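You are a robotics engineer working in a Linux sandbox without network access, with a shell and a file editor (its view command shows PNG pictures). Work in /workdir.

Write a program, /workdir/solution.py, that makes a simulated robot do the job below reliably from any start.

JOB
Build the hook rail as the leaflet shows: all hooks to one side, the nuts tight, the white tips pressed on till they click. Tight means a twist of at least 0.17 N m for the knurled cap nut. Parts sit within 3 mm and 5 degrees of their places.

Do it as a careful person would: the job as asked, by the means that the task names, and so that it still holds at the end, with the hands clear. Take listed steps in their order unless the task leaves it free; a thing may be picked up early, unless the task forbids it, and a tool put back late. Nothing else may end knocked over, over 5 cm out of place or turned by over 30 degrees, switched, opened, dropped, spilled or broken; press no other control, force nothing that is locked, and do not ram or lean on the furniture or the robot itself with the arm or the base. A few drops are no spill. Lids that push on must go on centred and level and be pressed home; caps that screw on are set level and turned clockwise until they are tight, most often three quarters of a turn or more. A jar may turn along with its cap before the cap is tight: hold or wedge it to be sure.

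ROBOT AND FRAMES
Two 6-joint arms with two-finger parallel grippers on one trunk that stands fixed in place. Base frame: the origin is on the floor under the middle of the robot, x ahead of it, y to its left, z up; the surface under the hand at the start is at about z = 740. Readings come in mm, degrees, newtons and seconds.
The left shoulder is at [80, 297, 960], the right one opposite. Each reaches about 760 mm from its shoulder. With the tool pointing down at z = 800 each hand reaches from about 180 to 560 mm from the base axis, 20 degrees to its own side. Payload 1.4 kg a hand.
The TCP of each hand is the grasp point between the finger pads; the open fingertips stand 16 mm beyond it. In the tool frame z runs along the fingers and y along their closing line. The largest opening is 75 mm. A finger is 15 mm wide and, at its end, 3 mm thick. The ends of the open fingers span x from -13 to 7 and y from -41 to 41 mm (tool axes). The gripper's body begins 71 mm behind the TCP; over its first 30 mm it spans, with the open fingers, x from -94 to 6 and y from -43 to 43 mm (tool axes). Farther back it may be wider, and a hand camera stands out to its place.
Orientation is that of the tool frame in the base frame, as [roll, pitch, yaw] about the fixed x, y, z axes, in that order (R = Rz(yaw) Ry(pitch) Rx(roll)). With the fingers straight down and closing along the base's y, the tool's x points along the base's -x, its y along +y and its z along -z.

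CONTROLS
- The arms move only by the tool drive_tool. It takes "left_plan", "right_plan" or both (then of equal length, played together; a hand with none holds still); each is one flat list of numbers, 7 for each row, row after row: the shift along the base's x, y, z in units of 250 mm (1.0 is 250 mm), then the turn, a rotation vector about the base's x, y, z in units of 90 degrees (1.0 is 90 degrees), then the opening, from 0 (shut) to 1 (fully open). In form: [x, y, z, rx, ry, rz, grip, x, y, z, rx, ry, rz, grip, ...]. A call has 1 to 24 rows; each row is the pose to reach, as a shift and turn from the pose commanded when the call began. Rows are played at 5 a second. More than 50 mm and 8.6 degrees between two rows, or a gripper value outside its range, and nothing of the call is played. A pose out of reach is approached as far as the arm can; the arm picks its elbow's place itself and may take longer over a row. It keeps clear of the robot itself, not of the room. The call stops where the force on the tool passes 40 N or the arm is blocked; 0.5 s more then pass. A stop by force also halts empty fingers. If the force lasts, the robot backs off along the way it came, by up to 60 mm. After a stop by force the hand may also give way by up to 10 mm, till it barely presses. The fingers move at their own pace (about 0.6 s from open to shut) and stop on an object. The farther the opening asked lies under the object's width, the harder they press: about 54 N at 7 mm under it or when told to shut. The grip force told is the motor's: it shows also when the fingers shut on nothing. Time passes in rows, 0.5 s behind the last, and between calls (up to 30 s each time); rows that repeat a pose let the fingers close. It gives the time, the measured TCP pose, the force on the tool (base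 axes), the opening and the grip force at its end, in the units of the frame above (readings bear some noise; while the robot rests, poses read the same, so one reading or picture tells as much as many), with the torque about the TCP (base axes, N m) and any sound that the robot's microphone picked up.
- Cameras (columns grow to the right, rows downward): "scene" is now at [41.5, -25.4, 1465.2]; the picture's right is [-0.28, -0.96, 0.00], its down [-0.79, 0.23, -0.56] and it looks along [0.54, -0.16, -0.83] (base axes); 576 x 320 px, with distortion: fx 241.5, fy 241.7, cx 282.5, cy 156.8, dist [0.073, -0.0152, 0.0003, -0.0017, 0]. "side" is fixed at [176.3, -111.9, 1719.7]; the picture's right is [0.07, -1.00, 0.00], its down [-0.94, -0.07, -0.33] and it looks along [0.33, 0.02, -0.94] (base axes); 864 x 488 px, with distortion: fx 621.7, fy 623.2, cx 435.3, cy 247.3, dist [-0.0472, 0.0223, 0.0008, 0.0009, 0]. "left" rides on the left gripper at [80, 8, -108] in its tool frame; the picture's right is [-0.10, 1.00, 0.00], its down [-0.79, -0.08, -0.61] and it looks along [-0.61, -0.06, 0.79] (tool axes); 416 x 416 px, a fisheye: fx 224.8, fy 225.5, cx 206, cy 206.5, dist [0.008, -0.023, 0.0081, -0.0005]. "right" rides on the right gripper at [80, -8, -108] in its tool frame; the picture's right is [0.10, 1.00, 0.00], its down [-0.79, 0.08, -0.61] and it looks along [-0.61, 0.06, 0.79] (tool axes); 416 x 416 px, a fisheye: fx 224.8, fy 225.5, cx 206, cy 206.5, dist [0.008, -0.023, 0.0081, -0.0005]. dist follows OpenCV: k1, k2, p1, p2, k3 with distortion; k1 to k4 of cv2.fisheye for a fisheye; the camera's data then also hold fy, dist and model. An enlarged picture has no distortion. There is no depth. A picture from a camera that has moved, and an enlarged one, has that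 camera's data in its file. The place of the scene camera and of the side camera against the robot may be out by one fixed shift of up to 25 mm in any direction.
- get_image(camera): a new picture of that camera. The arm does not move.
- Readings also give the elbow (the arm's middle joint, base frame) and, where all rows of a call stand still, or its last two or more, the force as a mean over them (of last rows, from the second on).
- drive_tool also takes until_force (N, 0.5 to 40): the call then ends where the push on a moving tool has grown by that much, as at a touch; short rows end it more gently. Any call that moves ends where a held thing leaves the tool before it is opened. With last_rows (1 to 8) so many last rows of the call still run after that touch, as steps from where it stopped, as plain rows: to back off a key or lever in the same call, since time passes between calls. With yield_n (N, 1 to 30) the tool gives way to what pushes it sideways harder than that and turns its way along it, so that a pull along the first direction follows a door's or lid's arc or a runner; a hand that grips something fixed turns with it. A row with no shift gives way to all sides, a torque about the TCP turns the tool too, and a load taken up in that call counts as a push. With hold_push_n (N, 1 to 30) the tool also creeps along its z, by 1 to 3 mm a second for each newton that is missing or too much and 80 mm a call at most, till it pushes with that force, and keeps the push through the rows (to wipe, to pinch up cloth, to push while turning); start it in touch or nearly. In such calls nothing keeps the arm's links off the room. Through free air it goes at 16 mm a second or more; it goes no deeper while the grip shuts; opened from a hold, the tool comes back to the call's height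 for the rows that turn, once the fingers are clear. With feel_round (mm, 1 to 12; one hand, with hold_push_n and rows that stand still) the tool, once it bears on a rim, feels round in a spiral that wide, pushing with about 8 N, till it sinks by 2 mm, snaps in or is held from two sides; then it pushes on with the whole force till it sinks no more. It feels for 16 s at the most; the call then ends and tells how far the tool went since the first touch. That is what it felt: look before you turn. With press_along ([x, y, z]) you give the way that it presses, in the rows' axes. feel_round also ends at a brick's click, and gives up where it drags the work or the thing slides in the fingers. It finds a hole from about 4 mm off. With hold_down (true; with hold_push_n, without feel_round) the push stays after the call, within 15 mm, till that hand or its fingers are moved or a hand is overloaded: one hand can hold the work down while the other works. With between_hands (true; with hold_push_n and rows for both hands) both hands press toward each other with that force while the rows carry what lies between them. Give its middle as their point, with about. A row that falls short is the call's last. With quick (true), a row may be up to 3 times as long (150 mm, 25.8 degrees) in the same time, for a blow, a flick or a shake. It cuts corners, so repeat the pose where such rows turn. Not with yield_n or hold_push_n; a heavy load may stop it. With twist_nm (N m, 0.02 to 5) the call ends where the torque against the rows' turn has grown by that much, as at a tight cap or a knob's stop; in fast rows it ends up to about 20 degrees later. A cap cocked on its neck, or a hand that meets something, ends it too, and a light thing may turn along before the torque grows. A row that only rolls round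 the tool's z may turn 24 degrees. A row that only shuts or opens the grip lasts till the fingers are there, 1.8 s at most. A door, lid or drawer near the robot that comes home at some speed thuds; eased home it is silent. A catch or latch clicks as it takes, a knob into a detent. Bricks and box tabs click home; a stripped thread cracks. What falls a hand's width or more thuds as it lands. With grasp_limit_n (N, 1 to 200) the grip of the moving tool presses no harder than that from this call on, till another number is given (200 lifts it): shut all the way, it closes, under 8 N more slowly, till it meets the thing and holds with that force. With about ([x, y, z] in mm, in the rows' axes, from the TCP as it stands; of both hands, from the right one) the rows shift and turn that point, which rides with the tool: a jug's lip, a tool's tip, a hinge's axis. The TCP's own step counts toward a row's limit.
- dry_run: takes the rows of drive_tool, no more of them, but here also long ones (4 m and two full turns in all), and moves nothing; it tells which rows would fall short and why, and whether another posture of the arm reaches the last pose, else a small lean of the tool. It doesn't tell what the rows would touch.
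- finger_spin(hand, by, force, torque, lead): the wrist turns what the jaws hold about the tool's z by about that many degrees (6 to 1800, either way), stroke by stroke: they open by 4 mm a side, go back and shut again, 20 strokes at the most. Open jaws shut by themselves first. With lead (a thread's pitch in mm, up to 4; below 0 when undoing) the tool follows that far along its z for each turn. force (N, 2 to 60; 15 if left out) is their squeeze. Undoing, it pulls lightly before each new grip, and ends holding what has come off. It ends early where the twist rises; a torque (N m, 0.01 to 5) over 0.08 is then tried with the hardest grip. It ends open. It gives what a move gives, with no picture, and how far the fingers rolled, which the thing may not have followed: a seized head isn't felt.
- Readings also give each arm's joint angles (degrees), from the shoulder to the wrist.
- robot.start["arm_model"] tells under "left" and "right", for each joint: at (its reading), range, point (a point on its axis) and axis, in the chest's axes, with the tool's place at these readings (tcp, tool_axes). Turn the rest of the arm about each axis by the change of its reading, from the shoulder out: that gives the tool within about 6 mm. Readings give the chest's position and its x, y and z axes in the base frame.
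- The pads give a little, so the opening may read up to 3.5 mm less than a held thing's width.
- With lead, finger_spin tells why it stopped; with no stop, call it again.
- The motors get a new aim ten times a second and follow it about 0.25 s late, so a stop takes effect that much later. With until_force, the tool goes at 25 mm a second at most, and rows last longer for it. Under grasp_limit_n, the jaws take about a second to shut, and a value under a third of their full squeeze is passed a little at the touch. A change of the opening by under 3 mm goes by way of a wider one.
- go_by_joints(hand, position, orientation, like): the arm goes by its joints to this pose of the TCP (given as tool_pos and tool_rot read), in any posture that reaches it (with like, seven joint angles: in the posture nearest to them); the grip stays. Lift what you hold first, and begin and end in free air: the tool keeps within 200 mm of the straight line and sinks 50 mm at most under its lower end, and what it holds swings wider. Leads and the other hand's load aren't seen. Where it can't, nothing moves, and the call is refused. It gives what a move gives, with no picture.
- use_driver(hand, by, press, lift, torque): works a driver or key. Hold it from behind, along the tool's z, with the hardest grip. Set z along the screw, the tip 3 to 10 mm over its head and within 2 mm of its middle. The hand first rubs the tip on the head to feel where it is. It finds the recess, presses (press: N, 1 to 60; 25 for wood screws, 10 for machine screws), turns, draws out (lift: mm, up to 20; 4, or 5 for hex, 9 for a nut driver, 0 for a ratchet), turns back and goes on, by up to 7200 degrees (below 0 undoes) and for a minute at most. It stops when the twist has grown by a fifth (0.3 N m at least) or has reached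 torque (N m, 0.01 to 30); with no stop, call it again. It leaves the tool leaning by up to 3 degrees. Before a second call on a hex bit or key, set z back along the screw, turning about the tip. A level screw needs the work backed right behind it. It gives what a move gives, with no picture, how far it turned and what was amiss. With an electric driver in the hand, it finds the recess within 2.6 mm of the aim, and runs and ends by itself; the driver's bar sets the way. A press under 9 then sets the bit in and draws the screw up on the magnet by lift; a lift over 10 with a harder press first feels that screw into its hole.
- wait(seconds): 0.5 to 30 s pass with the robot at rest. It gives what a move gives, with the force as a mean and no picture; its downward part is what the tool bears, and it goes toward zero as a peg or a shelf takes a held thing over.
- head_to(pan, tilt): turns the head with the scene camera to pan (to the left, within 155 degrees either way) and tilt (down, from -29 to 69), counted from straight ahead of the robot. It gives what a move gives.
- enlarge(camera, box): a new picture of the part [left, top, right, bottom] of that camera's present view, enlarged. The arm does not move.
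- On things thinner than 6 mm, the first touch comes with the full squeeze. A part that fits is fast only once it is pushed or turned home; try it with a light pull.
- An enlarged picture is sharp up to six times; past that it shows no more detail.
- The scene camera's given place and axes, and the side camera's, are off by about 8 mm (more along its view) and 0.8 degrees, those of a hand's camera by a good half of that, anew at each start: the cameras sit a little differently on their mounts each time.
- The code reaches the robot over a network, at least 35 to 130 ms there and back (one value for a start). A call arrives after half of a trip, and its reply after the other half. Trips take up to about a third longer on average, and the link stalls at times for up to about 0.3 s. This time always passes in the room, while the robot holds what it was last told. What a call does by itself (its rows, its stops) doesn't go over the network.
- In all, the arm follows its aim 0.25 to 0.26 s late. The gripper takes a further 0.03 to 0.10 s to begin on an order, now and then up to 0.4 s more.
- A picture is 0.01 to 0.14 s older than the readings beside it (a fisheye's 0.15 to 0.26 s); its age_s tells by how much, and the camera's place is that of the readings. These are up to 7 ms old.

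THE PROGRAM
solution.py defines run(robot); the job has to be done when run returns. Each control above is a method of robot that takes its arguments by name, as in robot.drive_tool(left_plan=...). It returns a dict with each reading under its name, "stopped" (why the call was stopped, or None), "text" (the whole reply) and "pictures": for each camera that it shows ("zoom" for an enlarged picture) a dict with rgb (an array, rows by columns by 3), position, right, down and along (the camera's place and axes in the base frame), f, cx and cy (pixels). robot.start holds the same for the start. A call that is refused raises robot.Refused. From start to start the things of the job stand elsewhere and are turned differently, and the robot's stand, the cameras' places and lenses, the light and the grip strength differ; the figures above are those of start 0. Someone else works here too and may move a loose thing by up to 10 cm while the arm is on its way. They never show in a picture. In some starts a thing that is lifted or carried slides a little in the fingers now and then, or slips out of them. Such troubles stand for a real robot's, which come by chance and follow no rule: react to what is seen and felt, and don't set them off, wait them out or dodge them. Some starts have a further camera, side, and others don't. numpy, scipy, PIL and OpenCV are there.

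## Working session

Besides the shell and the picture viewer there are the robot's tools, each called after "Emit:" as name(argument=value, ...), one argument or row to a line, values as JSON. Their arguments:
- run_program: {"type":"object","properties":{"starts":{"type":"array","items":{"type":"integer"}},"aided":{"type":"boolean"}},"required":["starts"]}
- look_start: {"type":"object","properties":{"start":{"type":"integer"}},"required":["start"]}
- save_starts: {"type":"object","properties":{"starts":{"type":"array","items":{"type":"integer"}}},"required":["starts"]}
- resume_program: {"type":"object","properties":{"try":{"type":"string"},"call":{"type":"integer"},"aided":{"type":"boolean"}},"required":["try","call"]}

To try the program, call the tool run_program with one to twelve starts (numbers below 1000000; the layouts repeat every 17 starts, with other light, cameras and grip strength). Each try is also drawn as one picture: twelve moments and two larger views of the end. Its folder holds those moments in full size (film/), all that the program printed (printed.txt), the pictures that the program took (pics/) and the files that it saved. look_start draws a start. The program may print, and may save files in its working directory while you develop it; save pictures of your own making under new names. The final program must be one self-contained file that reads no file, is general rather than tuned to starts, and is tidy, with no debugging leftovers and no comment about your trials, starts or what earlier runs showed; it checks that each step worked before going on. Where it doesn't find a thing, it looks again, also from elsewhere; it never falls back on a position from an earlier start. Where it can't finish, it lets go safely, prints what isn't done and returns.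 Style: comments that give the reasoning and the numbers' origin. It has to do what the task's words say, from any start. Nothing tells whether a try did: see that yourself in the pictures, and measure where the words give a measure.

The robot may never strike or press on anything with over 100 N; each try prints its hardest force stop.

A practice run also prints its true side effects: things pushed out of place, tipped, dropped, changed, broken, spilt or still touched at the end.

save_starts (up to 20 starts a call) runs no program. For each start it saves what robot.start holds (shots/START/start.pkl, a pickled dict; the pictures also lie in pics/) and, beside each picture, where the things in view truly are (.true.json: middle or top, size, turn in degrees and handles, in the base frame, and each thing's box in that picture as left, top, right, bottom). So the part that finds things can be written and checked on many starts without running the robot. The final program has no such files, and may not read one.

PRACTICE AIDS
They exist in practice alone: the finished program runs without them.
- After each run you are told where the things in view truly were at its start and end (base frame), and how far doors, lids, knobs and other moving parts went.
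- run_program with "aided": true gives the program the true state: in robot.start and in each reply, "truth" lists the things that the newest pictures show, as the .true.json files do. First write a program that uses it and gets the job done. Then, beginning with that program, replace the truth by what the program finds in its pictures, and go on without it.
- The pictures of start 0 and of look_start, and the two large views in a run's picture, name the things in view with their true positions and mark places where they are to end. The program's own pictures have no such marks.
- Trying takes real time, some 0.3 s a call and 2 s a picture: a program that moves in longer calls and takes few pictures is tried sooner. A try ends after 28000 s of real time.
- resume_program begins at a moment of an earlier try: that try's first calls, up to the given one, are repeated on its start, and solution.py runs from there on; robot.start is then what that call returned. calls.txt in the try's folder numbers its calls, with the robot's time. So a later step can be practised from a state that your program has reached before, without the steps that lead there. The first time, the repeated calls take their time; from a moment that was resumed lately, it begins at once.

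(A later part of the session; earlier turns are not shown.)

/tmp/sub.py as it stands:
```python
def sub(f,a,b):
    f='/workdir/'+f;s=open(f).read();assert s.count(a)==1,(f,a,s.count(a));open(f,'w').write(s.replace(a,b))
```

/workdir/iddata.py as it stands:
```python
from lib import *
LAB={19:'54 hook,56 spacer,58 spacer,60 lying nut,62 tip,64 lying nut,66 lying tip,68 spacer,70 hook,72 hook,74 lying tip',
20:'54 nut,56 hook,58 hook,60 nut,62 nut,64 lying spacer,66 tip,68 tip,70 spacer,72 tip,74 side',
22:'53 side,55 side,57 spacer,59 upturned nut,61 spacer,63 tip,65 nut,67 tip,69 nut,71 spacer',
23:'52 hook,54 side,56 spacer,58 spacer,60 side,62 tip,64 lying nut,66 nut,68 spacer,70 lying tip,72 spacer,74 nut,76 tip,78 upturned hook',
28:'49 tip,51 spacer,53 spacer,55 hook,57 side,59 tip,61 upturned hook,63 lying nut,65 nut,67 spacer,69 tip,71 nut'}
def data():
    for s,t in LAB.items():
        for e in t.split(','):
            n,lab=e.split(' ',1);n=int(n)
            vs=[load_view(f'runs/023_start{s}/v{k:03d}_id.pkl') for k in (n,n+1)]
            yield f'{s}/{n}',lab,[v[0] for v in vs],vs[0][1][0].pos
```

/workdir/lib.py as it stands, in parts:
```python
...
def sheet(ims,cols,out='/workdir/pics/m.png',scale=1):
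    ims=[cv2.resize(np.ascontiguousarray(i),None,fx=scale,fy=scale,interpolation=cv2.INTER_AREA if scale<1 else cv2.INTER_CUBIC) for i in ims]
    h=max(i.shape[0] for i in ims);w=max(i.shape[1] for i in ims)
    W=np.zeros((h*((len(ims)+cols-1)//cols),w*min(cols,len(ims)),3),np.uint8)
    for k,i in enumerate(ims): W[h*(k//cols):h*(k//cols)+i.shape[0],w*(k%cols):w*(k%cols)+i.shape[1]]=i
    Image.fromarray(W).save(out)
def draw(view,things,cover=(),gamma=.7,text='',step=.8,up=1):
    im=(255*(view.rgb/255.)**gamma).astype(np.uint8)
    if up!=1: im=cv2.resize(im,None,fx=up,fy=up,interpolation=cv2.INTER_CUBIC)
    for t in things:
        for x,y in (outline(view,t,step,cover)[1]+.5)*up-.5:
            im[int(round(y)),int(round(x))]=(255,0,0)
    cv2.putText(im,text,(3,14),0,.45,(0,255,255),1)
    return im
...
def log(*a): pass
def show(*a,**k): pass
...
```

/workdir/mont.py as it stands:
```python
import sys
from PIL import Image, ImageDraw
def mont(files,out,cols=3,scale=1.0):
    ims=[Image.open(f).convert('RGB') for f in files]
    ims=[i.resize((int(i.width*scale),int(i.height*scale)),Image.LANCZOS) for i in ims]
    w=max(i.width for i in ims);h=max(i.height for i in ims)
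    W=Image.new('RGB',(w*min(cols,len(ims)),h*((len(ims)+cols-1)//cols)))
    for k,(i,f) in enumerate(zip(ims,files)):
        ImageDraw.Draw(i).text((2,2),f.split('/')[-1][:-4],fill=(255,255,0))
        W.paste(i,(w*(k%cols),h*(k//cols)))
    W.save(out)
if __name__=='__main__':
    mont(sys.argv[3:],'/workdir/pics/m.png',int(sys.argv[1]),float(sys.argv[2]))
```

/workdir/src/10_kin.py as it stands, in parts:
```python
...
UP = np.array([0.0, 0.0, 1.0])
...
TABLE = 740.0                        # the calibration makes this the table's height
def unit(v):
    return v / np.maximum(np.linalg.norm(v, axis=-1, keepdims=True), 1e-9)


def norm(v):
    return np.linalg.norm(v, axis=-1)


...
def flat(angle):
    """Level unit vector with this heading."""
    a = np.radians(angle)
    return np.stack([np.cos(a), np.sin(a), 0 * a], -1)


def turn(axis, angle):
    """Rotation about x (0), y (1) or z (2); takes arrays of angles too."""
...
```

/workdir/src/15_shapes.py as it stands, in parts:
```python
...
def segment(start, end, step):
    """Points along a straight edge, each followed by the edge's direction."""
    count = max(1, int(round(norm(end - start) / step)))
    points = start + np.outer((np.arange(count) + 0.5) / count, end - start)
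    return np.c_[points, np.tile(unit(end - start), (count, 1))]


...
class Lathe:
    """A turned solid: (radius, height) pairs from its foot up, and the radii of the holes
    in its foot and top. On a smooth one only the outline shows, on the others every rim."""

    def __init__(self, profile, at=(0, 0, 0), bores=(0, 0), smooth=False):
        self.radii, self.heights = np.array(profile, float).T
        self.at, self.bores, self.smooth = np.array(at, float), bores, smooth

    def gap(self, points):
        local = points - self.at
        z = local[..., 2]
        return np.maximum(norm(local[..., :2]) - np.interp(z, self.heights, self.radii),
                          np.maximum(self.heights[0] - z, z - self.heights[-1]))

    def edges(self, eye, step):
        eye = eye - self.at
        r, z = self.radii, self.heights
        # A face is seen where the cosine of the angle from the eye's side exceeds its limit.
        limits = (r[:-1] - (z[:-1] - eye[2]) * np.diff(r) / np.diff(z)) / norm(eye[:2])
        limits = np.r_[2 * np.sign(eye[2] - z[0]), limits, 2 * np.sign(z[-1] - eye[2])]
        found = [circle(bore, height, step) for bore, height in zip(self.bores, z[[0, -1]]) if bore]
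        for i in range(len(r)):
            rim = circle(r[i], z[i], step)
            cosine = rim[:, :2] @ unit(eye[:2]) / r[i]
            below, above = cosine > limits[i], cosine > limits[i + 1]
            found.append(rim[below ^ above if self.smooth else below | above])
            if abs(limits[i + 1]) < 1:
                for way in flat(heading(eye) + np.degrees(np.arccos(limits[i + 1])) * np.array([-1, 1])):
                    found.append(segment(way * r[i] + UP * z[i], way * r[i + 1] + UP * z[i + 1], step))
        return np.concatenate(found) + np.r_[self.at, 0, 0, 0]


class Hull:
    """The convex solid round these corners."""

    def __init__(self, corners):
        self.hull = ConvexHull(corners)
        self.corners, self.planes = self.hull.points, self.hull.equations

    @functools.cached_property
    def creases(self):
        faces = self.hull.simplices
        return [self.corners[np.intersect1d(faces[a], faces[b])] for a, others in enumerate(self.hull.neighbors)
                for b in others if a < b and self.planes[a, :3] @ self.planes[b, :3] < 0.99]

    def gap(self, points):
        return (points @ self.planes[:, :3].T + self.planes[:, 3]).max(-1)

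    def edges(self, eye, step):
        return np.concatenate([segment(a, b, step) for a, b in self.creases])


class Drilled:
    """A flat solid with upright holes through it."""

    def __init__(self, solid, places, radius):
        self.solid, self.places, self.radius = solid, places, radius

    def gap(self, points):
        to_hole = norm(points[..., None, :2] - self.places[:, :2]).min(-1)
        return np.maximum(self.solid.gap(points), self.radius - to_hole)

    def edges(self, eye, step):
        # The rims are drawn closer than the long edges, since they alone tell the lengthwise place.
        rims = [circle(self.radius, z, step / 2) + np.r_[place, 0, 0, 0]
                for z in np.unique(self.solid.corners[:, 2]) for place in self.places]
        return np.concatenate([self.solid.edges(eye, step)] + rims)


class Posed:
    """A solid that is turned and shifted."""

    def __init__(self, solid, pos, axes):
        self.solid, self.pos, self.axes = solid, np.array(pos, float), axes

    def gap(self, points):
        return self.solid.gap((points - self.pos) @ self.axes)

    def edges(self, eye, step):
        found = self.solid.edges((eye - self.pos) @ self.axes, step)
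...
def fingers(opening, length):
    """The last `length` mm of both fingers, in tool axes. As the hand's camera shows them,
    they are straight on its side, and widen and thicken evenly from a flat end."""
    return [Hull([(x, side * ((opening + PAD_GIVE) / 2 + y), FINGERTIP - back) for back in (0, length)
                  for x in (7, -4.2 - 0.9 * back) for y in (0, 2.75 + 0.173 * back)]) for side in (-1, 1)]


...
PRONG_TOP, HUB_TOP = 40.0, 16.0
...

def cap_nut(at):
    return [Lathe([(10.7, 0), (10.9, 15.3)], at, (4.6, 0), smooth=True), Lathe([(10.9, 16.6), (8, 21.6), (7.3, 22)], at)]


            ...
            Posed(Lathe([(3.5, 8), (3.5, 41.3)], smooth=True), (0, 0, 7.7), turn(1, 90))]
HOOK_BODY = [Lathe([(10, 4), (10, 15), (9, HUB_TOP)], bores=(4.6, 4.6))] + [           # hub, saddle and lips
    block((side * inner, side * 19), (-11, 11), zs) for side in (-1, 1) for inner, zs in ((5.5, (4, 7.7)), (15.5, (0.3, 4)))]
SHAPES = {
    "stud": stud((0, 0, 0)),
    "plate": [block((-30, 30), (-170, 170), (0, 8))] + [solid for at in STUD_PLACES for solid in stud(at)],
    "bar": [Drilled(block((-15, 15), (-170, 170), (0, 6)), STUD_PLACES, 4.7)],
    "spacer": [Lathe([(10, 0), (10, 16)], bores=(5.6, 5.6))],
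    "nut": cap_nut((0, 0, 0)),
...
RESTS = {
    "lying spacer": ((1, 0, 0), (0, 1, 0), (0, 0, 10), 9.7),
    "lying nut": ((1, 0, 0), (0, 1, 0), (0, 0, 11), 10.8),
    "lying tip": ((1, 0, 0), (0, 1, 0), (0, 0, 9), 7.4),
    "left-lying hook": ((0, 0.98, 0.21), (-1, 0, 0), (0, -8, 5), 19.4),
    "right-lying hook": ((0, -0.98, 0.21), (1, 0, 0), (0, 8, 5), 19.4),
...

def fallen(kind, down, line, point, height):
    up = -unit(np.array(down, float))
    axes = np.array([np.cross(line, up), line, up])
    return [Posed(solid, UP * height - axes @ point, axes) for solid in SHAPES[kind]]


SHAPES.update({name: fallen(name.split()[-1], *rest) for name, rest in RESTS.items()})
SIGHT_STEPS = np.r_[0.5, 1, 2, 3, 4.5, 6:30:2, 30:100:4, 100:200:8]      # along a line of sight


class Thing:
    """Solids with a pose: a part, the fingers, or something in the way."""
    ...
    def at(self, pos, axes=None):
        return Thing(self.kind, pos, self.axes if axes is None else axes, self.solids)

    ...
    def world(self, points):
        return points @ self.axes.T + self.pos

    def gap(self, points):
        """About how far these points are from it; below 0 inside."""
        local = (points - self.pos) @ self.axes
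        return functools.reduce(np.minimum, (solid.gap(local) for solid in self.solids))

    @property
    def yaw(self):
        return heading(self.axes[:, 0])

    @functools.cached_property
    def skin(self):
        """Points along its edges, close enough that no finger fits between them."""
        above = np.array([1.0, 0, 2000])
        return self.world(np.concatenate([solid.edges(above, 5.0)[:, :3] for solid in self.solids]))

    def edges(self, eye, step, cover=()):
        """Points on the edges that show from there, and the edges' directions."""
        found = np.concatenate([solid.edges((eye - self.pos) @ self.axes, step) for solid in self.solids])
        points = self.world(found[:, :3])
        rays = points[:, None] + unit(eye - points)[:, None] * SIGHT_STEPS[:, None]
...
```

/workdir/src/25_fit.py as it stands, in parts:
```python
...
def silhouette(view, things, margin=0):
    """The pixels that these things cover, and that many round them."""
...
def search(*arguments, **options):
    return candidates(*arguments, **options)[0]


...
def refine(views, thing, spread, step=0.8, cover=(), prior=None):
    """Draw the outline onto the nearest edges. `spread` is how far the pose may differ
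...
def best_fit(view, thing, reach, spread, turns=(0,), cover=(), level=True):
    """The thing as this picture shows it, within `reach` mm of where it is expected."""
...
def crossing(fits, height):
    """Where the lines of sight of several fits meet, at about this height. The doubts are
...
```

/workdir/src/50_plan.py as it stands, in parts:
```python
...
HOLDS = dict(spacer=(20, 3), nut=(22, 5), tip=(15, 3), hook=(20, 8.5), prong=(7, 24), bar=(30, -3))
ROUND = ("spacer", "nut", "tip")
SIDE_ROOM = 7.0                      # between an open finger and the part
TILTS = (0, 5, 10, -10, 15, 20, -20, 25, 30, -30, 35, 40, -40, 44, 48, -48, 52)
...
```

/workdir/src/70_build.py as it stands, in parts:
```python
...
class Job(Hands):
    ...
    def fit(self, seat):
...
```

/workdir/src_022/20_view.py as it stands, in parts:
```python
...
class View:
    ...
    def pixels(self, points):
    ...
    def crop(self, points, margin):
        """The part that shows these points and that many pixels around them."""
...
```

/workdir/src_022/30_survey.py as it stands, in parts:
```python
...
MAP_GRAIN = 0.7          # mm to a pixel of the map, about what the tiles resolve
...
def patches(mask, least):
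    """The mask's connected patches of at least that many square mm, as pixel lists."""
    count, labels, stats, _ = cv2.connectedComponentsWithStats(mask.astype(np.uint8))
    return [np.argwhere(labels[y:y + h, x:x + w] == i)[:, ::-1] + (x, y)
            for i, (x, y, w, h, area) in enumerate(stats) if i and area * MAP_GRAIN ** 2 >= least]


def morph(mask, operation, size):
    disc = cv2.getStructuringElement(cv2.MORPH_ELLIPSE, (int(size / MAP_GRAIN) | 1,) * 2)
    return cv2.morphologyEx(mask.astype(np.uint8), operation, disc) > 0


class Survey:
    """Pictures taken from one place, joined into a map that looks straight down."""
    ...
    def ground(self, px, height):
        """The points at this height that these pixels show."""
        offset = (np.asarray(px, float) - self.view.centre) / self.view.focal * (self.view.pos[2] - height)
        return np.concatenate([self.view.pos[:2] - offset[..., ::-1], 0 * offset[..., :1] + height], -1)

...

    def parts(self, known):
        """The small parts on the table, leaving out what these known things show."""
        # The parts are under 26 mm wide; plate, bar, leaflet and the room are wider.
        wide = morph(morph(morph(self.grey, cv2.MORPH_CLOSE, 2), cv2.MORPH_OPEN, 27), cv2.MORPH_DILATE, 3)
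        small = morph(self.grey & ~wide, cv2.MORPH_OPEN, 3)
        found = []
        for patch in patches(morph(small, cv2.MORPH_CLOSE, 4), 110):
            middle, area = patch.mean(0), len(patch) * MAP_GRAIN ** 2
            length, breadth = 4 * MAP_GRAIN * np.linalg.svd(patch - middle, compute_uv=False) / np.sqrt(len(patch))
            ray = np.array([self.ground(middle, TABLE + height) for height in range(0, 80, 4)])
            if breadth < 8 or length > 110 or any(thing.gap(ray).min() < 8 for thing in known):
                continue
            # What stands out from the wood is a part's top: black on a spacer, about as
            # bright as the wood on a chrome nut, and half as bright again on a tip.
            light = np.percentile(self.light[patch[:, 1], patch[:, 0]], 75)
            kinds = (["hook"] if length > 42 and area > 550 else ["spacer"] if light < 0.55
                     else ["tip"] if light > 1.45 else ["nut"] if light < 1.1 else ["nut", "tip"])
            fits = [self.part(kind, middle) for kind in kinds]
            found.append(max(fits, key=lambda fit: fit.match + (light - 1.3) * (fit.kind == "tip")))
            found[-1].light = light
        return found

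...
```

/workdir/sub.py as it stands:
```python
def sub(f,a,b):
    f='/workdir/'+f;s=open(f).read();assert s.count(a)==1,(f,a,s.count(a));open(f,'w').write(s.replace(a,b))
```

```bash
cd /workdir && python3 - <<'E'
from sub import sub
s=open('src/30_survey.py').read()
a=s.index('    def parts(self, known):');b=s.index('    @functools.cached_property\n    def room')
s=s[:a]+'''    @functools.cached_property
    def specks(self):
        """What is neither wood nor wide. The parts are under 26 mm wide; the room's things are wider."""
        wide = morph(morph(morph(self.grey, cv2.MORPH_CLOSE, 2), cv2.MORPH_OPEN, 27), cv2.MORPH_DILATE, 3)
        return self.grey & ~wide

    def overlay(self, mask, thing, reach, turns=(0,)):
        """The thing, shifted and turned so that it covers the most of this mask.
        Its `match` is the share of it that lies on the mask."""
        view = self.view.crop(thing.pos, int((reach + 70) / MAP_GRAIN))
        left, top = np.round(self.view.centre - view.centre).astype(int)
        half = int(reach / MAP_GRAIN)
        mask = np.pad(mask[top:top + view.size[1], left:left + view.size[0]], half).astype(np.float32)
        best = None
        for angle in turns:
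            trial = thing.at(thing.pos, turn(2, angle) @ thing.axes)
            shape = silhouette(view, [trial]).astype(np.float32)
            # Blurred, it settles in the middle of a patch that is smaller than itself.
            shares = cv2.matchTemplate(mask, cv2.GaussianBlur(shape, (0, 0), 2), cv2.TM_CCORR) / max(shape.sum(), 1)
            _, share, _, where = cv2.minMaxLoc(shares)
            if best is None or share * shape.sum() > best[0]:
                best = share * shape.sum(), share, trial, np.array(where) - half
        _, share, trial, shift = best
        found = trial.at(self.ground(self.view.pixels(trial.pos) + shift, trial.pos[2]))
        found.match = share
        return found

    def blobs(self, known):
        """The patches that may be parts, leaving out what these known things show."""
        left = morph(self.specks & ~silhouette(self.view, known, int(3 / MAP_GRAIN)), cv2.MORPH_OPEN, 2.5)
        return [patch for patch in patches(morph(left, cv2.MORPH_CLOSE, 4), 100)
                if extent(patch)[0] < 120 and extent(patch)[1] > 8]

    def part(self, patch):
        """The upright part that this patch is likeliest to be."""
        # What stands out from the wood is a part's top: black on a spacer, about as
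        # bright as the wood on a chrome nut, and half as bright again on a tip.
        light = np.percentile(self.light[patch[:, 1], patch[:, 0]], 75)
        hook = extent(patch)[0] > 42 and len(patch) * MAP_GRAIN ** 2 > 500
        kinds = (["hook"] if hook else ["spacer"] if light < 0.55 else ["tip"] if light > 1.45
                 else ["nut"] if light < 1.1 else ["nut", "tip"])
        pos = self.ground(patch.mean(0), TABLE + 12) - 12 * UP
        view = self.view.crop(pos, 130 if hook else 60)
        fits = [refine([view], search(view, Thing(kind, pos), 22 if hook else 8, range(0, 360, 5) if hook else (0,)),
                       [2, 2, 0, 0, 0, 4 * hook]) for kind in kinds]
        return max(fits, key=lambda fit: fit.match + (light - 1.3) * (fit.kind == "tip"))

    def recognise(self, patch, views, covers):
        """The part, in whatever rest, that this patch is, or None. The map is made from
        the first of these close pictures; `covers` lists what hides things in each."""
        mask = np.zeros(self.grey.shape, bool)
        mask[patch[:, 1], patch[:, 0]] = True
        best, best_score = None, 0.25
        for kind in PART_KINDS:
            guess = Thing(kind, self.ground(patch.mean(0), TABLE + 12) - 12 * UP)
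            if guess.sort == "hook":
                guess, reach, turns = self.overlay(mask, guess, 35, range(0, 360, 6)), 4, range(-6, 7, 2)
            else:
                reach, turns = max(extent(patch)[0] / 2 - 5, 8), (0,) if kind in ROUND else range(0, 360, 8)
            spread = np.array([2, 2, 1.5, 0, 0, 4 * (kind not in ROUND)])
            fits = [best_fit(views[0], guess, reach, spread, turns, covers[0])]
            # As a share of the wood's brightness, black reads 0.2 to 0.3, chrome 0.6 to 0.9, white over 1.2.
            light = np.median(self.light[silhouette(self.view, fits)]) if fits[0].match else np.nan
            darkest, brightest = dict(spacer=(0, 0.45), tip=(1.1, 9)).get(guess.sort, (0.4, 1.15))
            if darkest < light < brightest:
                fits.append(best_fit(views[1], fits[0], 3, spread / 2, cover=covers[1]))
                match = (fits[0].match + fits[1].match) / 2
                # Chrome is full of edges, on which a small outline matches by chance up to 0.65.
                # Below that it also has to account for the whole patch.
                explained = 1 if match > 0.68 else silhouette(self.view, fits[:1], 2)[mask].mean()
                score = match * explained * (0.8 if kind in ("upturned nut", "upturned tip") else 1)
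                log("    ", kind, match, explained, light)
                if score > best_score:
                    best, best_score = crossing(fits, TABLE), score
        return best

'''+s[b:]
s=s.replace('''def morph(mask, operation, size):''','''def extent(patch):
    """Its length and breadth in mm."""
    return 4 * MAP_GRAIN * np.linalg.svd(patch - patch.mean(0), compute_uv=False) / np.sqrt(len(patch))


def morph(mask, operation, size):''')
open('src/30_survey.py','w').write(s)
sub('src/15_shapes.py','''SIGHT_STEPS =''','''PART_KINDS = ("spacer", "nut", "tip", "hook", *RESTS)
ROUND = ("spacer", "nut", "tip", "upturned nut", "upturned tip")         # alike from all sides
SIGHT_STEPS =''')
sub('src/50_plan.py','ROUND = ("spacer", "nut", "tip")\n','')
sub('src/15_shapes.py','''    @property
    def yaw(self):''','''    @property
    def sort(self):
        """What it is, however it lies."""
        return self.kind.split()[-1]

    @property
    def yaw(self):''')
E
cat > /tmp/a.py <<'E'
from iddata import *
import lib,time
from multiprocessing import Pool
def job(e):
    name,lab,views,mid=e;t0=time.time();L=[]
    lib.log=lambda *a:L.append(a[1:])
    covers=[[Thing('fingers',*v.tool,fingers(75,80))] for v in views]
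    S=Survey(views[:1]);found=[];txt=''
    for k in range(3):
        B=[p for p in S.blobs(covers[0]+found) if norm(S.ground(p,TABLE+10)-mid-10*UP).min()<18]
        if not B: break
        L.clear();r=S.recognise(max(B,key=len),views,covers)
        txt+=' >> %s: '%(r and r.kind)+' | '.join('%s %.2f %.2f'%l[:3] for l in sorted(L,key=lambda l:-l[1]*l[2])[:3])
        if not r: break
        found.append(r)
    ok=found and (found[0].kind==lab or lab=='side' and 'lying hook' in found[0].kind)
    return '%s %s %s%s %.0fs'%('ok ' if ok else 'BAD',name,lab,txt,time.time()-t0),draw(views[1],found,text=name)
if __name__=='__main__':
    D=[e for e in data() if len(sys.argv)<2 or e[0] in sys.argv or e[1] in sys.argv]
    R=Pool(2).map(job,D,1)
    for r in R: print(r[0])
    sheet([r[1] for r,e in zip(R,D) if e[1] not in('spacer','tip','nut')][:24],6,scale=.65)
E
OMP_NUM_THREADS=1 OPENBLAS_NUM_THREADS=1 timeout 570 python3 /tmp/a.py
```

```text
ok  19/54 hook >> hook: hook 0.65 1.00 | lying nut 0.42 0.63 | upturned hook 0.28 0.92 11s
ok  19/56 spacer >> spacer: spacer 0.68 1.00 | lying spacer 0.19 1.00 | left-lying hook 0.08 1.00 11s
ok  19/58 spacer >> spacer: spacer 0.79 1.00 | lying spacer 0.25 0.96 | right-lying hook 0.10 1.00 11s
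BAD 19/60 lying nut >> nut: nut 0.41 0.98 | lying nut 0.40 1.00 | upturned nut 0.28 0.95 11s
ok  19/62 tip >> tip: tip 0.84 1.00 | upturned tip 0.47 1.00 | lying tip 0.28 0.95 11s
BAD 19/64 lying nut >> tip: tip 0.87 1.00 | lying nut 0.56 0.62 | upturned nut 0.42 0.59 >> lying nut: lying nut 0.55 1.00 | upturned nut 0.41 0.90 | nut 0.38 0.96 21s
BAD 19/66 lying tip >> tip: tip 0.36 0.97 | upturned tip 0.31 1.00 | lying tip 0.30 0.91 10s
ok  19/68 spacer >> spacer: spacer 0.80 1.00 | lying spacer 0.23 1.00 | hook 0.17 1.00 10s
ok  19/70 hook >> hook: hook 0.60 1.00 | upturned hook 0.27 0.95 | lying nut 0.39 0.62 10s
ok  19/72 hook >> hook: hook 0.58 1.00 | upturned hook 0.29 1.00 | lying nut 0.36 0.63 11s
ok  19/74 lying tip >> lying tip: lying tip 0.41 0.98 | tip 0.38 0.97 | upturned tip 0.29 0.99 11s
ok  20/54 nut >> nut: nut 0.58 1.00 | lying tip 0.38 1.00 | lying nut 0.36 1.00 11s
ok  20/56 hook >> hook: hook 0.61 1.00 | right-lying hook 0.31 0.97 | left-lying hook 0.30 0.83 10s
ok  20/58 hook >> hook: hook 0.62 1.00 | upturned hook 0.28 0.99 | lying nut 0.39 0.64 10s
ok  20/60 nut >> nut: nut 0.56 1.00 | upturned nut 0.43 1.00 | lying nut 0.31 1.00 10s
ok  20/62 nut >> nut: nut 0.54 1.00 | upturned nut 0.43 1.00 | lying nut 0.27 1.00 10s
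BAD 20/64 lying spacer >> None: spacer 0.22 1.00 | lying spacer 0.21 0.95 | right-lying hook 0.12 1.00 10s
ok  20/66 tip >> tip: tip 0.94 1.00 | upturned tip 0.52 1.00 | lying tip 0.25 0.95 10s
ok  20/68 tip >> tip: tip 1.00 1.00 | upturned tip 0.61 1.00 | lying tip 0.27 0.96 10s
BAD 20/70 spacer >> hook: hook 0.62 1.00 | upturned hook 0.26 0.94 | upturned nut 0.32 0.63 >> spacer: spacer 0.83 1.00 | hook 0.22 1.00 | lying spacer 0.20 1.00 21s
ok  20/72 tip >> tip: tip 0.93 1.00 | upturned tip 0.55 1.00 | lying tip 0.37 1.00 11s
ok  20/74 side >> left-lying hook: left-lying hook 0.46 1.00 | hook 0.23 0.85 | right-lying hook 0.19 0.73 10s
ok  22/53 side >> left-lying hook: left-lying hook 0.51 1.00 | upturned hook 0.20 0.89 | hook 0.18 0.84 10s
ok  22/55 side >> left-lying hook: left-lying hook 0.55 1.00 | upturned hook 0.22 0.92 | right-lying hook 0.22 0.77 10s
ok  22/57 spacer >> spacer: spacer 0.79 1.00 | lying spacer 0.20 1.00 | hook 0.15 1.00 10s
ok  22/59 upturned nut >> upturned nut: upturned nut 0.63 1.00 | nut 0.50 1.00 | lying nut 0.38 1.00 10s
ok  22/61 spacer >> spacer: spacer 0.81 1.00 | lying spacer 0.23 1.00 | hook 0.12 1.00 10s
ok  22/63 tip >> tip: tip 1.00 1.00 | upturned tip 0.51 1.00 | lying tip 0.40 1.00 10s
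ok  22/65 nut >> nut: nut 0.56 1.00 | upturned nut 0.54 1.00 | lying nut 0.33 1.00 11s
ok  22/67 tip >> tip: tip 0.98 1.00 | upturned tip 0.57 1.00 | lying tip 0.29 0.94 11s
ok  22/69 nut >> nut: upturned nut 0.61 1.00 | nut 0.55 1.00 | lying nut 0.36 1.00 10s
ok  22/71 spacer >> spacer: spacer 0.85 1.00 | lying spacer 0.21 0.99 | hook 0.13 1.00 10s
ok  23/52 hook >> hook: hook 0.72 1.00 | left-lying hook 0.30 0.99 | upturned hook 0.28 0.98 10s
ok  23/54 side >> left-lying hook: left-lying hook 0.56 1.00 | upturned hook 0.22 0.87 | hook 0.20 0.83 10s
ok  23/56 spacer >> spacer: spacer 0.75 1.00 | lying spacer 0.20 1.00 | hook 0.18 1.00 11s
ok  23/58 spacer >> spacer: spacer 0.84 1.00 | lying spacer 0.28 0.98 | hook 0.16 1.00 11s
ok  23/60 side >> left-lying hook: left-lying hook 0.58 1.00 | upturned hook 0.25 0.90 | hook 0.22 0.86 12s
ok  23/62 tip >> tip: tip 0.99 1.00 | upturned tip 0.70 1.00 | lying tip 0.60 1.00 11s
ok  23/64 lying nut >> lying nut: upturned nut 0.48 0.94 | lying nut 0.41 1.00 | nut 0.43 0.92 12s
ok  23/66 nut >> nut: nut 0.57 1.00 | upturned nut 0.49 1.00 | lying nut 0.36 1.00 11s
ok  23/68 spacer >> spacer: spacer 0.79 1.00 | lying spacer 0.24 0.98 | hook 0.14 1.00 11s
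BAD 23/70 lying tip >> tip: tip 0.46 0.99 | lying tip 0.43 1.00 | upturned tip 0.32 1.00 11s
ok  23/72 spacer >> spacer: spacer 0.81 1.00 | lying spacer 0.18 1.00 | hook 0.16 1.00 11s
ok  23/74 nut >> nut: nut 0.55 1.00 | upturned nut 0.51 1.00 | lying nut 0.29 1.00 11s
ok  23/76 tip >> tip: tip 1.00 1.00 | upturned tip 0.63 1.00 | lying tip 0.46 1.00 12s
ok  23/78 upturned hook >> upturned hook: upturned hook 0.45 1.00 | hook 0.26 0.98 | right-lying hook 0.25 0.92 11s
ok  28/49 tip >> tip: tip 0.99 1.00 | lying tip 0.63 1.00 | upturned tip 0.54 1.00 12s
ok  28/51 spacer >> spacer: spacer 0.83 1.00 | lying spacer 0.24 1.00 | upturned hook 0.07 1.00 11s
ok  28/53 spacer >> spacer: spacer 0.82 1.00 | lying spacer 0.25 0.99 | hook 0.11 1.00 12s
ok  28/55 hook >> hook: hook 0.58 1.00 | left-lying hook 0.32 0.96 | upturned hook 0.29 0.99 12s
ok  28/57 side >> right-lying hook: right-lying hook 0.54 1.00 | upturned hook 0.24 0.88 | left-lying hook 0.23 0.76 12s
ok  28/59 tip >> tip: tip 0.96 1.00 | upturned tip 0.63 1.00 | lying tip 0.30 0.99 12s
ok  28/61 upturned hook >> upturned hook: upturned hook 0.30 1.00 | left-lying hook 0.23 0.91 | hook 0.21 0.99 11s
BAD 28/63 lying nut >> nut: nut 0.41 0.93 | lying nut 0.38 1.00 | upturned nut 0.39 0.94 12s
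ok  28/65 nut >> nut: nut 0.55 1.00 | upturned nut 0.51 1.00 | lying nut 0.31 1.00 11s
ok  28/67 spacer >> spacer: spacer 0.81 1.00 | lying spacer 0.21 1.00 | hook 0.11 1.00 12s
ok  28/69 tip >> tip: tip 0.90 1.00 | upturned tip 0.52 1.00 | lying tip 0.35 1.00 11s
ok  28/71 nut >> nut: nut 0.52 1.00 | upturned nut 0.50 1.00 | lying nut 0.32 1.00 12s
```

```bash
cd /workdir && python3 - <<'E'
from sub import sub
sub('src/30_survey.py','max(extent(patch)[0] / 2 - 5, 8)','max(extent(patch)[0] / 2 - 5, 9)')
sub('src/15_shapes.py','Lathe([(10, 4), (10, 15), (9, HUB_TOP)]','Lathe([(10, 4.3), (10, 15), (9, HUB_TOP)]')
E
OMP_NUM_THREADS=1 OPENBLAS_NUM_THREADS=1 timeout 570 python3 /tmp/a.py "lying nut" "lying tip" "lying spacer" "upturned nut" "upturned hook" side nut 19/56
```

```text
ok  19/56 spacer >> spacer: spacer 0.81 1.00 | lying spacer 0.39 0.95 | right-lying hook 0.07 1.00 11s
BAD 19/60 lying nut >> nut: nut 0.41 0.98 | lying nut 0.40 1.00 | upturned nut 0.28 0.95 12s
BAD 19/64 lying nut >> tip: tip 0.87 1.00 | lying nut 0.56 0.62 | upturned nut 0.42 0.59 >> lying nut: lying nut 0.55 1.00 | upturned nut 0.41 0.90 | nut 0.38 0.96 22s
ok  19/66 lying tip >> lying tip: lying tip 0.96 1.00 | tip 0.36 0.97 | upturned tip 0.32 1.00 11s
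ok  19/74 lying tip >> lying tip: lying tip 0.83 1.00 | tip 0.39 0.97 | upturned tip 0.27 0.94 12s
ok  20/54 nut >> nut: nut 0.58 1.00 | lying tip 0.38 1.00 | lying nut 0.36 1.00 10s
ok  20/60 nut >> nut: nut 0.55 1.00 | upturned nut 0.36 1.00 | lying nut 0.31 1.00 10s
ok  20/62 nut >> nut: nut 0.54 1.00 | upturned nut 0.42 1.00 | lying nut 0.25 1.00 10s
ok  20/64 lying spacer >> lying spacer: lying spacer 0.82 1.00 | spacer 0.22 1.00 | right-lying hook 0.11 1.00 10s
ok  20/74 side >> left-lying hook: left-lying hook 0.46 1.00 | hook 0.24 0.86 | right-lying hook 0.18 0.75 12s
ok  22/53 side >> left-lying hook: left-lying hook 0.52 1.00 | upturned hook 0.26 0.89 | hook 0.19 0.84 12s
ok  22/55 side >> left-lying hook: left-lying hook 0.55 1.00 | upturned hook 0.23 0.92 | right-lying hook 0.24 0.77 12s
ok  22/59 upturned nut >> upturned nut: upturned nut 0.70 1.00 | nut 0.48 1.00 | lying nut 0.35 1.00 12s
ok  22/65 nut >> nut: nut 0.57 1.00 | upturned nut 0.52 1.00 | lying nut 0.33 1.00 11s
ok  22/69 nut >> nut: upturned nut 0.61 1.00 | nut 0.55 1.00 | lying nut 0.36 1.00 11s
ok  23/54 side >> left-lying hook: left-lying hook 0.56 1.00 | upturned hook 0.24 0.90 | hook 0.20 0.83 11s
ok  23/60 side >> left-lying hook: left-lying hook 0.56 1.00 | upturned hook 0.26 0.90 | hook 0.21 0.86 12s
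ok  23/64 lying nut >> lying nut: upturned nut 0.48 0.94 | lying nut 0.41 1.00 | nut 0.43 0.92 12s
ok  23/66 nut >> nut: nut 0.60 1.00 | upturned nut 0.49 1.00 | lying nut 0.31 1.00 12s
ok  23/70 lying tip >> lying tip: lying tip 0.99 1.00 | tip 0.48 0.97 | upturned tip 0.33 0.97 11s
ok  23/74 nut >> nut: nut 0.56 1.00 | upturned nut 0.51 1.00 | lying nut 0.33 1.00 12s
ok  23/78 upturned hook >> upturned hook: upturned hook 0.45 1.00 | hook 0.27 0.98 | right-lying hook 0.25 0.92 12s
ok  28/57 side >> right-lying hook: right-lying hook 0.54 1.00 | upturned hook 0.25 0.88 | left-lying hook 0.22 0.76 12s
ok  28/61 upturned hook >> upturned hook: upturned hook 0.32 1.00 | left-lying hook 0.23 0.90 | hook 0.21 0.99 11s
BAD 28/63 lying nut >> nut: nut 0.41 0.93 | lying nut 0.38 1.00 | upturned nut 0.39 0.94 11s
ok  28/65 nut >> nut: nut 0.57 1.00 | upturned nut 0.47 1.00 | lying nut 0.35 1.00 11s
ok  28/71 nut >> nut: nut 0.51 1.00 | upturned nut 0.49 1.00 | lying nut 0.30 1.00 11s
```

View /workdir/pics/m.png

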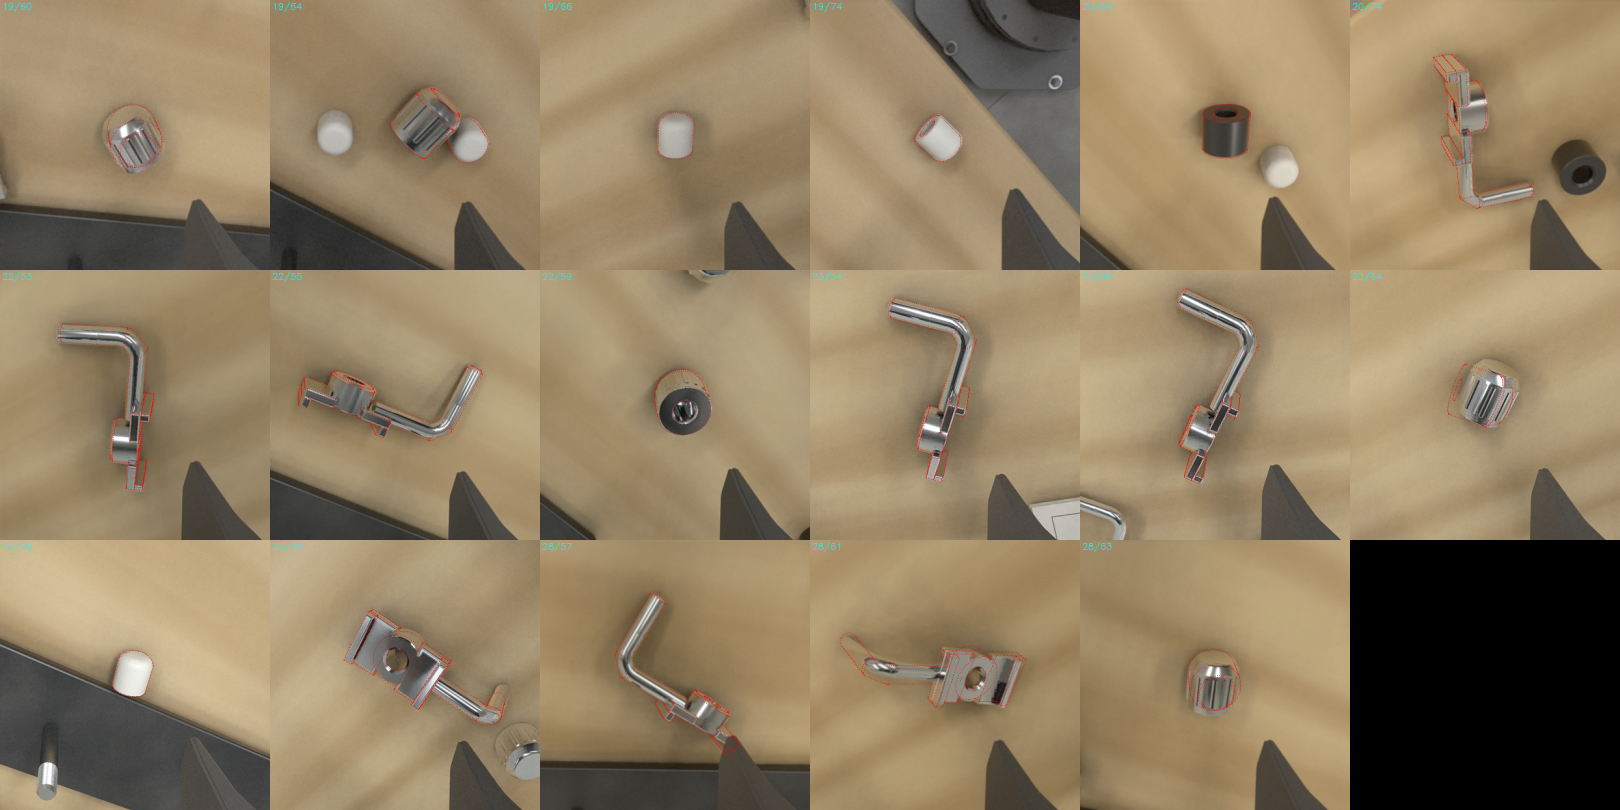

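```bash
cd /workdir && python3 - <<'E'
from sub import sub
sub('src/15_shapes.py','''    """A turned solid: (radius, height) pairs from its foot up, and the radii of the holes
    in its foot and top. On a smooth one only the outline shows, on the others every rim."""

    def __init__(self, profile, at=(0, 0, 0), bores=(0, 0), smooth=False):
        self.radii, self.heights = np.array(profile, float).T
        self.at, self.bores, self.smooth = np.array(at, float), bores, smooth
''','''    """A turned solid: (radius, height) pairs from its foot up, and the radii of the holes
    in its foot and top. On a smooth one only the outline shows, on the others every rim."""

    def __init__(self, profile, at=(0, 0, 0), bores=(0, 0), smooth=False, flutes=()):
        self.radii, self.heights = np.array(profile, float).T
        self.at, self.bores, self.smooth, self.flutes = np.array(at, float), bores, smooth, flutes
''')
sub('src/15_shapes.py','''        for i in range(len(r)):
            rim =''','''        found += [segment(flat(a) * r[0] + UP * (z[0] + 2), flat(a) * r[1] + UP * z[1], step) for a in self.flutes]
        for i in range(len(r)):
            rim =''')
sub('src/15_shapes.py','''def cap_nut(at):
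    return [Lathe([(10.7, 0), (10.9, 15.3)], at, (4.6, 0), smooth=True), Lathe([(10.9, 16.6), (8, 21.6), (7.3, 22)], at)]''','''def cap_nut(at, flutes=()):
    return [Lathe([(10.7, 0), (10.9, 15.3)], at, (4.6, 0), True, flutes), Lathe([(10.9, 16.6), (8, 21.6), (7.3, 22)], at)]''')
sub('src/15_shapes.py','''def fallen(kind, down, line, point, height):
    up = -unit(np.array(down, float))
    axes = np.array([np.cross(line, up), line, up])
    return [Posed(solid, UP * height - axes @ point, axes) for solid in SHAPES[kind]]


SHAPES.update({name: fallen(name.split()[-1], *rest) for name, rest in RESTS.items()})''','''def fallen(kind, down, line, point, height):
    up = -unit(np.array(down, float))
    axes = np.array([np.cross(line, up), line, up])
    # A standing nut's flutes mirror the table and don't show; on top of a lying one they glitter.
    solids = cap_nut((0, 0, 0), range(150, 211, 15)) if kind == "lying nut" else SHAPES[kind.split()[-1]]
    return [Posed(solid, UP * height - axes @ point, axes) for solid in solids]


SHAPES.update({kind: fallen(kind, *rest) for kind, rest in RESTS.items()})''')
E
OMP_NUM_THREADS=1 OPENBLAS_NUM_THREADS=1 timeout 570 python3 /tmp/a.py "lying nut"  "upturned nut" nut 19/54 23/78;  sed -i 's/\[:24\],6,scale=.65/[:24],6,scale=.65/' /tmp/a.py
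```

```text
ok  19/54 hook >> hook: hook 0.65 1.00 | upturned hook 0.30 0.94 | left-lying hook 0.25 0.90 13s
ok  19/60 lying nut >> lying nut: lying nut 0.53 1.00 | nut 0.41 0.98 | upturned nut 0.28 0.95 13s
BAD 19/64 lying nut >> tip: tip 0.87 1.00 | lying nut 0.55 0.62 | upturned nut 0.42 0.59 >> lying nut: lying nut 0.55 1.00 | upturned nut 0.41 0.90 | nut 0.38 0.96 23s
ok  20/54 nut >> nut: nut 0.58 1.00 | lying tip 0.38 1.00 | tip 0.38 0.90 12s
ok  20/60 nut >> nut: nut 0.55 1.00 | upturned nut 0.36 1.00 | lying nut 0.29 1.00 12s
ok  20/62 nut >> nut: nut 0.54 1.00 | upturned nut 0.42 1.00 | lying nut 0.27 1.00 11s
ok  22/59 upturned nut >> upturned nut: upturned nut 0.70 1.00 | nut 0.48 1.00 | lying nut 0.37 1.00 12s
ok  22/65 nut >> nut: nut 0.57 1.00 | upturned nut 0.52 1.00 | lying nut 0.30 1.00 12s
ok  22/69 nut >> nut: upturned nut 0.61 1.00 | nut 0.55 1.00 | lying nut 0.42 1.00 12s
ok  23/64 lying nut >> lying nut: lying nut 0.59 1.00 | upturned nut 0.48 0.94 | nut 0.43 0.92 12s
ok  23/66 nut >> nut: nut 0.60 1.00 | upturned nut 0.49 1.00 | lying nut 0.36 1.00 11s
ok  23/74 nut >> nut: nut 0.56 1.00 | upturned nut 0.51 1.00 | lying nut 0.31 1.00 11s
ok  23/78 upturned hook >> upturned hook: upturned hook 0.45 1.00 | hook 0.27 0.98 | right-lying hook 0.25 0.92 11s
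ok  28/63 lying nut >> lying nut: lying nut 0.44 1.00 | nut 0.41 0.93 | upturned nut 0.39 0.94 11s
ok  28/65 nut >> nut: nut 0.57 1.00 | upturned nut 0.47 1.00 | lying nut 0.30 1.00 10s
ok  28/71 nut >> nut: nut 0.51 1.00 | upturned nut 0.49 1.00 | lying nut 0.31 1.00 11s
```

View /workdir/pics/m.png

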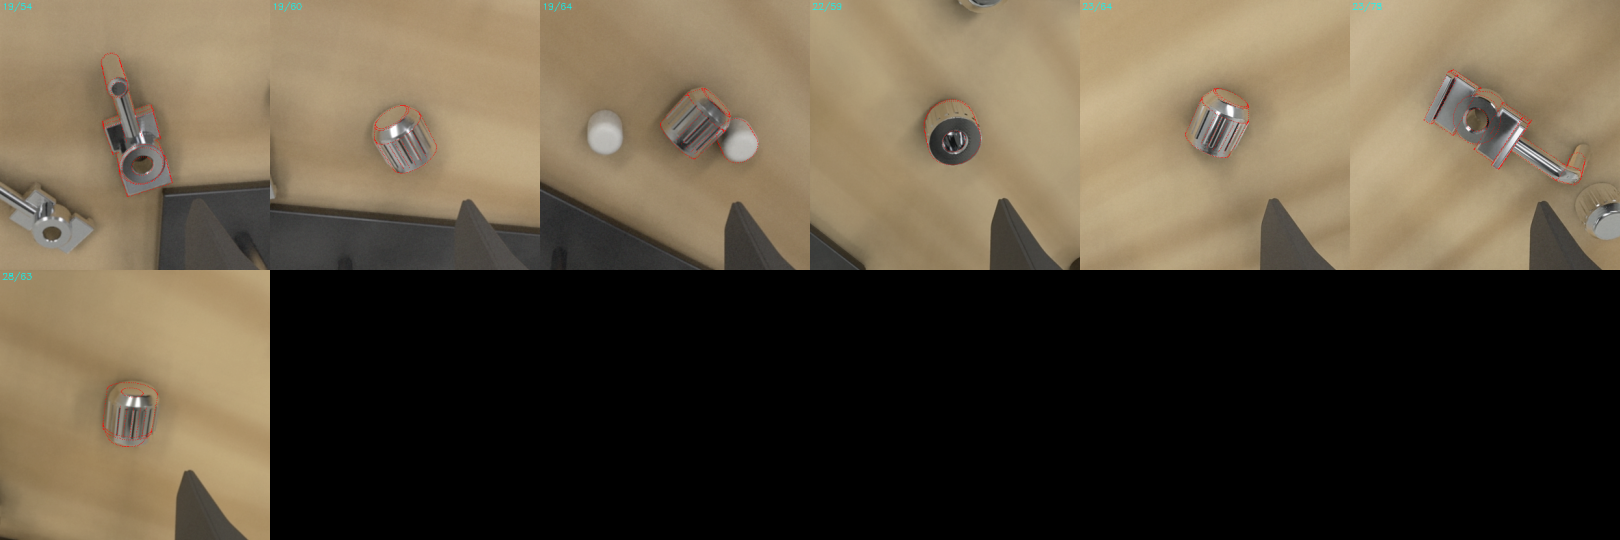

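```bash
cd /workdir && python3 - <<'E'
from sub import sub
sub('src/30_survey.py','''        best, best_score = None, 0.25
        for kind in PART_KINDS:
            guess = Thing(kind, self.ground(patch.mean(0), TABLE + 12) - 12 * UP)
            if guess.sort == "hook":
                guess, reach, turns = self.overlay(mask, guess, 35, range(0, 360, 6)), 4, range(-6, 7, 2)
            else:
                reach, turns = max(extent(patch)[0] / 2 - 5, 9), (0,) if kind in ROUND else range(0, 360, 8)
''','''        best, best_score = None, 0.23
        # A lying part looks much alike from both ends, so each half of a turn gets a trial of its own.
        for kind, yaw in [(kind, yaw) for kind in PART_KINDS for yaw in (0, 180)[:1 if kind in ROUND else 2]]:
            guess = Thing(kind, self.ground(patch.mean(0), TABLE + 12) - 12 * UP, turn(2, yaw))
            if guess.sort == "hook":
                guess, reach, turns = self.overlay(mask, guess, 35, range(0, 180, 6)), 4, range(-6, 7, 2)
            else:
                reach, turns = max(extent(patch)[0] / 2 - 5, 9), (0,) if kind in ROUND else range(0, 180, 6)
''')
E
OMP_NUM_THREADS=1 OPENBLAS_NUM_THREADS=1 timeout 570 python3 /tmp/a.py "lying nut" "lying tip" "upturned hook" 20/74 22/69; cp /tmp/a.py tid.py
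```

```text
ok  19/60 lying nut >> lying nut: lying nut 0.52 1.00 | lying nut 0.42 1.00 | nut 0.41 0.98 19s
BAD 19/64 lying nut >> tip: tip 0.87 1.00 | lying nut 0.56 0.62 | lying nut 0.51 0.62 >> lying nut: lying nut 0.56 1.00 | lying nut 0.51 1.00 | upturned nut 0.41 0.90 40s
ok  19/66 lying tip >> lying tip: lying tip 0.97 1.00 | lying tip 0.56 1.00 | tip 0.36 0.97 21s
ok  19/74 lying tip >> lying tip: lying tip 0.83 1.00 | lying tip 0.59 1.00 | tip 0.39 0.97 18s
ok  20/74 side >> left-lying hook: left-lying hook 0.46 1.00 | hook 0.24 0.86 | left-lying hook 0.18 0.81 18s
ok  22/69 nut >> nut: upturned nut 0.61 1.00 | nut 0.55 1.00 | lying nut 0.43 1.00 17s
ok  23/64 lying nut >> lying nut: lying nut 0.51 1.00 | lying nut 0.47 1.00 | upturned nut 0.48 0.94 17s
ok  23/70 lying tip >> lying tip: lying tip 1.00 1.00 | lying tip 0.56 1.00 | tip 0.48 0.97 18s
ok  23/78 upturned hook >> upturned hook: upturned hook 0.45 1.00 | hook 0.27 0.98 | right-lying hook 0.25 0.92 18s
ok  28/61 upturned hook >> upturned hook: upturned hook 0.32 1.00 | left-lying hook 0.23 0.90 | upturned hook 0.25 0.83 18s
ok  28/63 lying nut >> lying nut: lying nut 0.53 1.00 | lying nut 0.46 1.00 | nut 0.41 0.93 18s
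```

```bash
cd /workdir && ls runs/022_start18/pics | head -20; python3 mont.py 2 0.6 runs/022_start18/v000_map.jpg runs/022_start27/v000_map.jpg runs/022_start20/v000_map.jpg runs/022_start28/v000_map.jpg; cp pics/m.png pics/m2.png; python3 mont.py 2 1.4 $(for s in 18 27 20 28; do ls runs/022_start$s/pics/*scene.png | sed -n 2p; done)
```

```text
000_left.json
000_left.png
000_right.json
000_right.png
000_scene.json
000_scene.png
000_side.json
000_side.png
006_scene.json
006_scene.png
007_zoom.json
007_zoom.png
008_zoom.json
008_zoom.png
009_zoom.json
009_zoom.png
010_zoom.json
010_zoom.png
011_zoom.json
011_zoom.png
```

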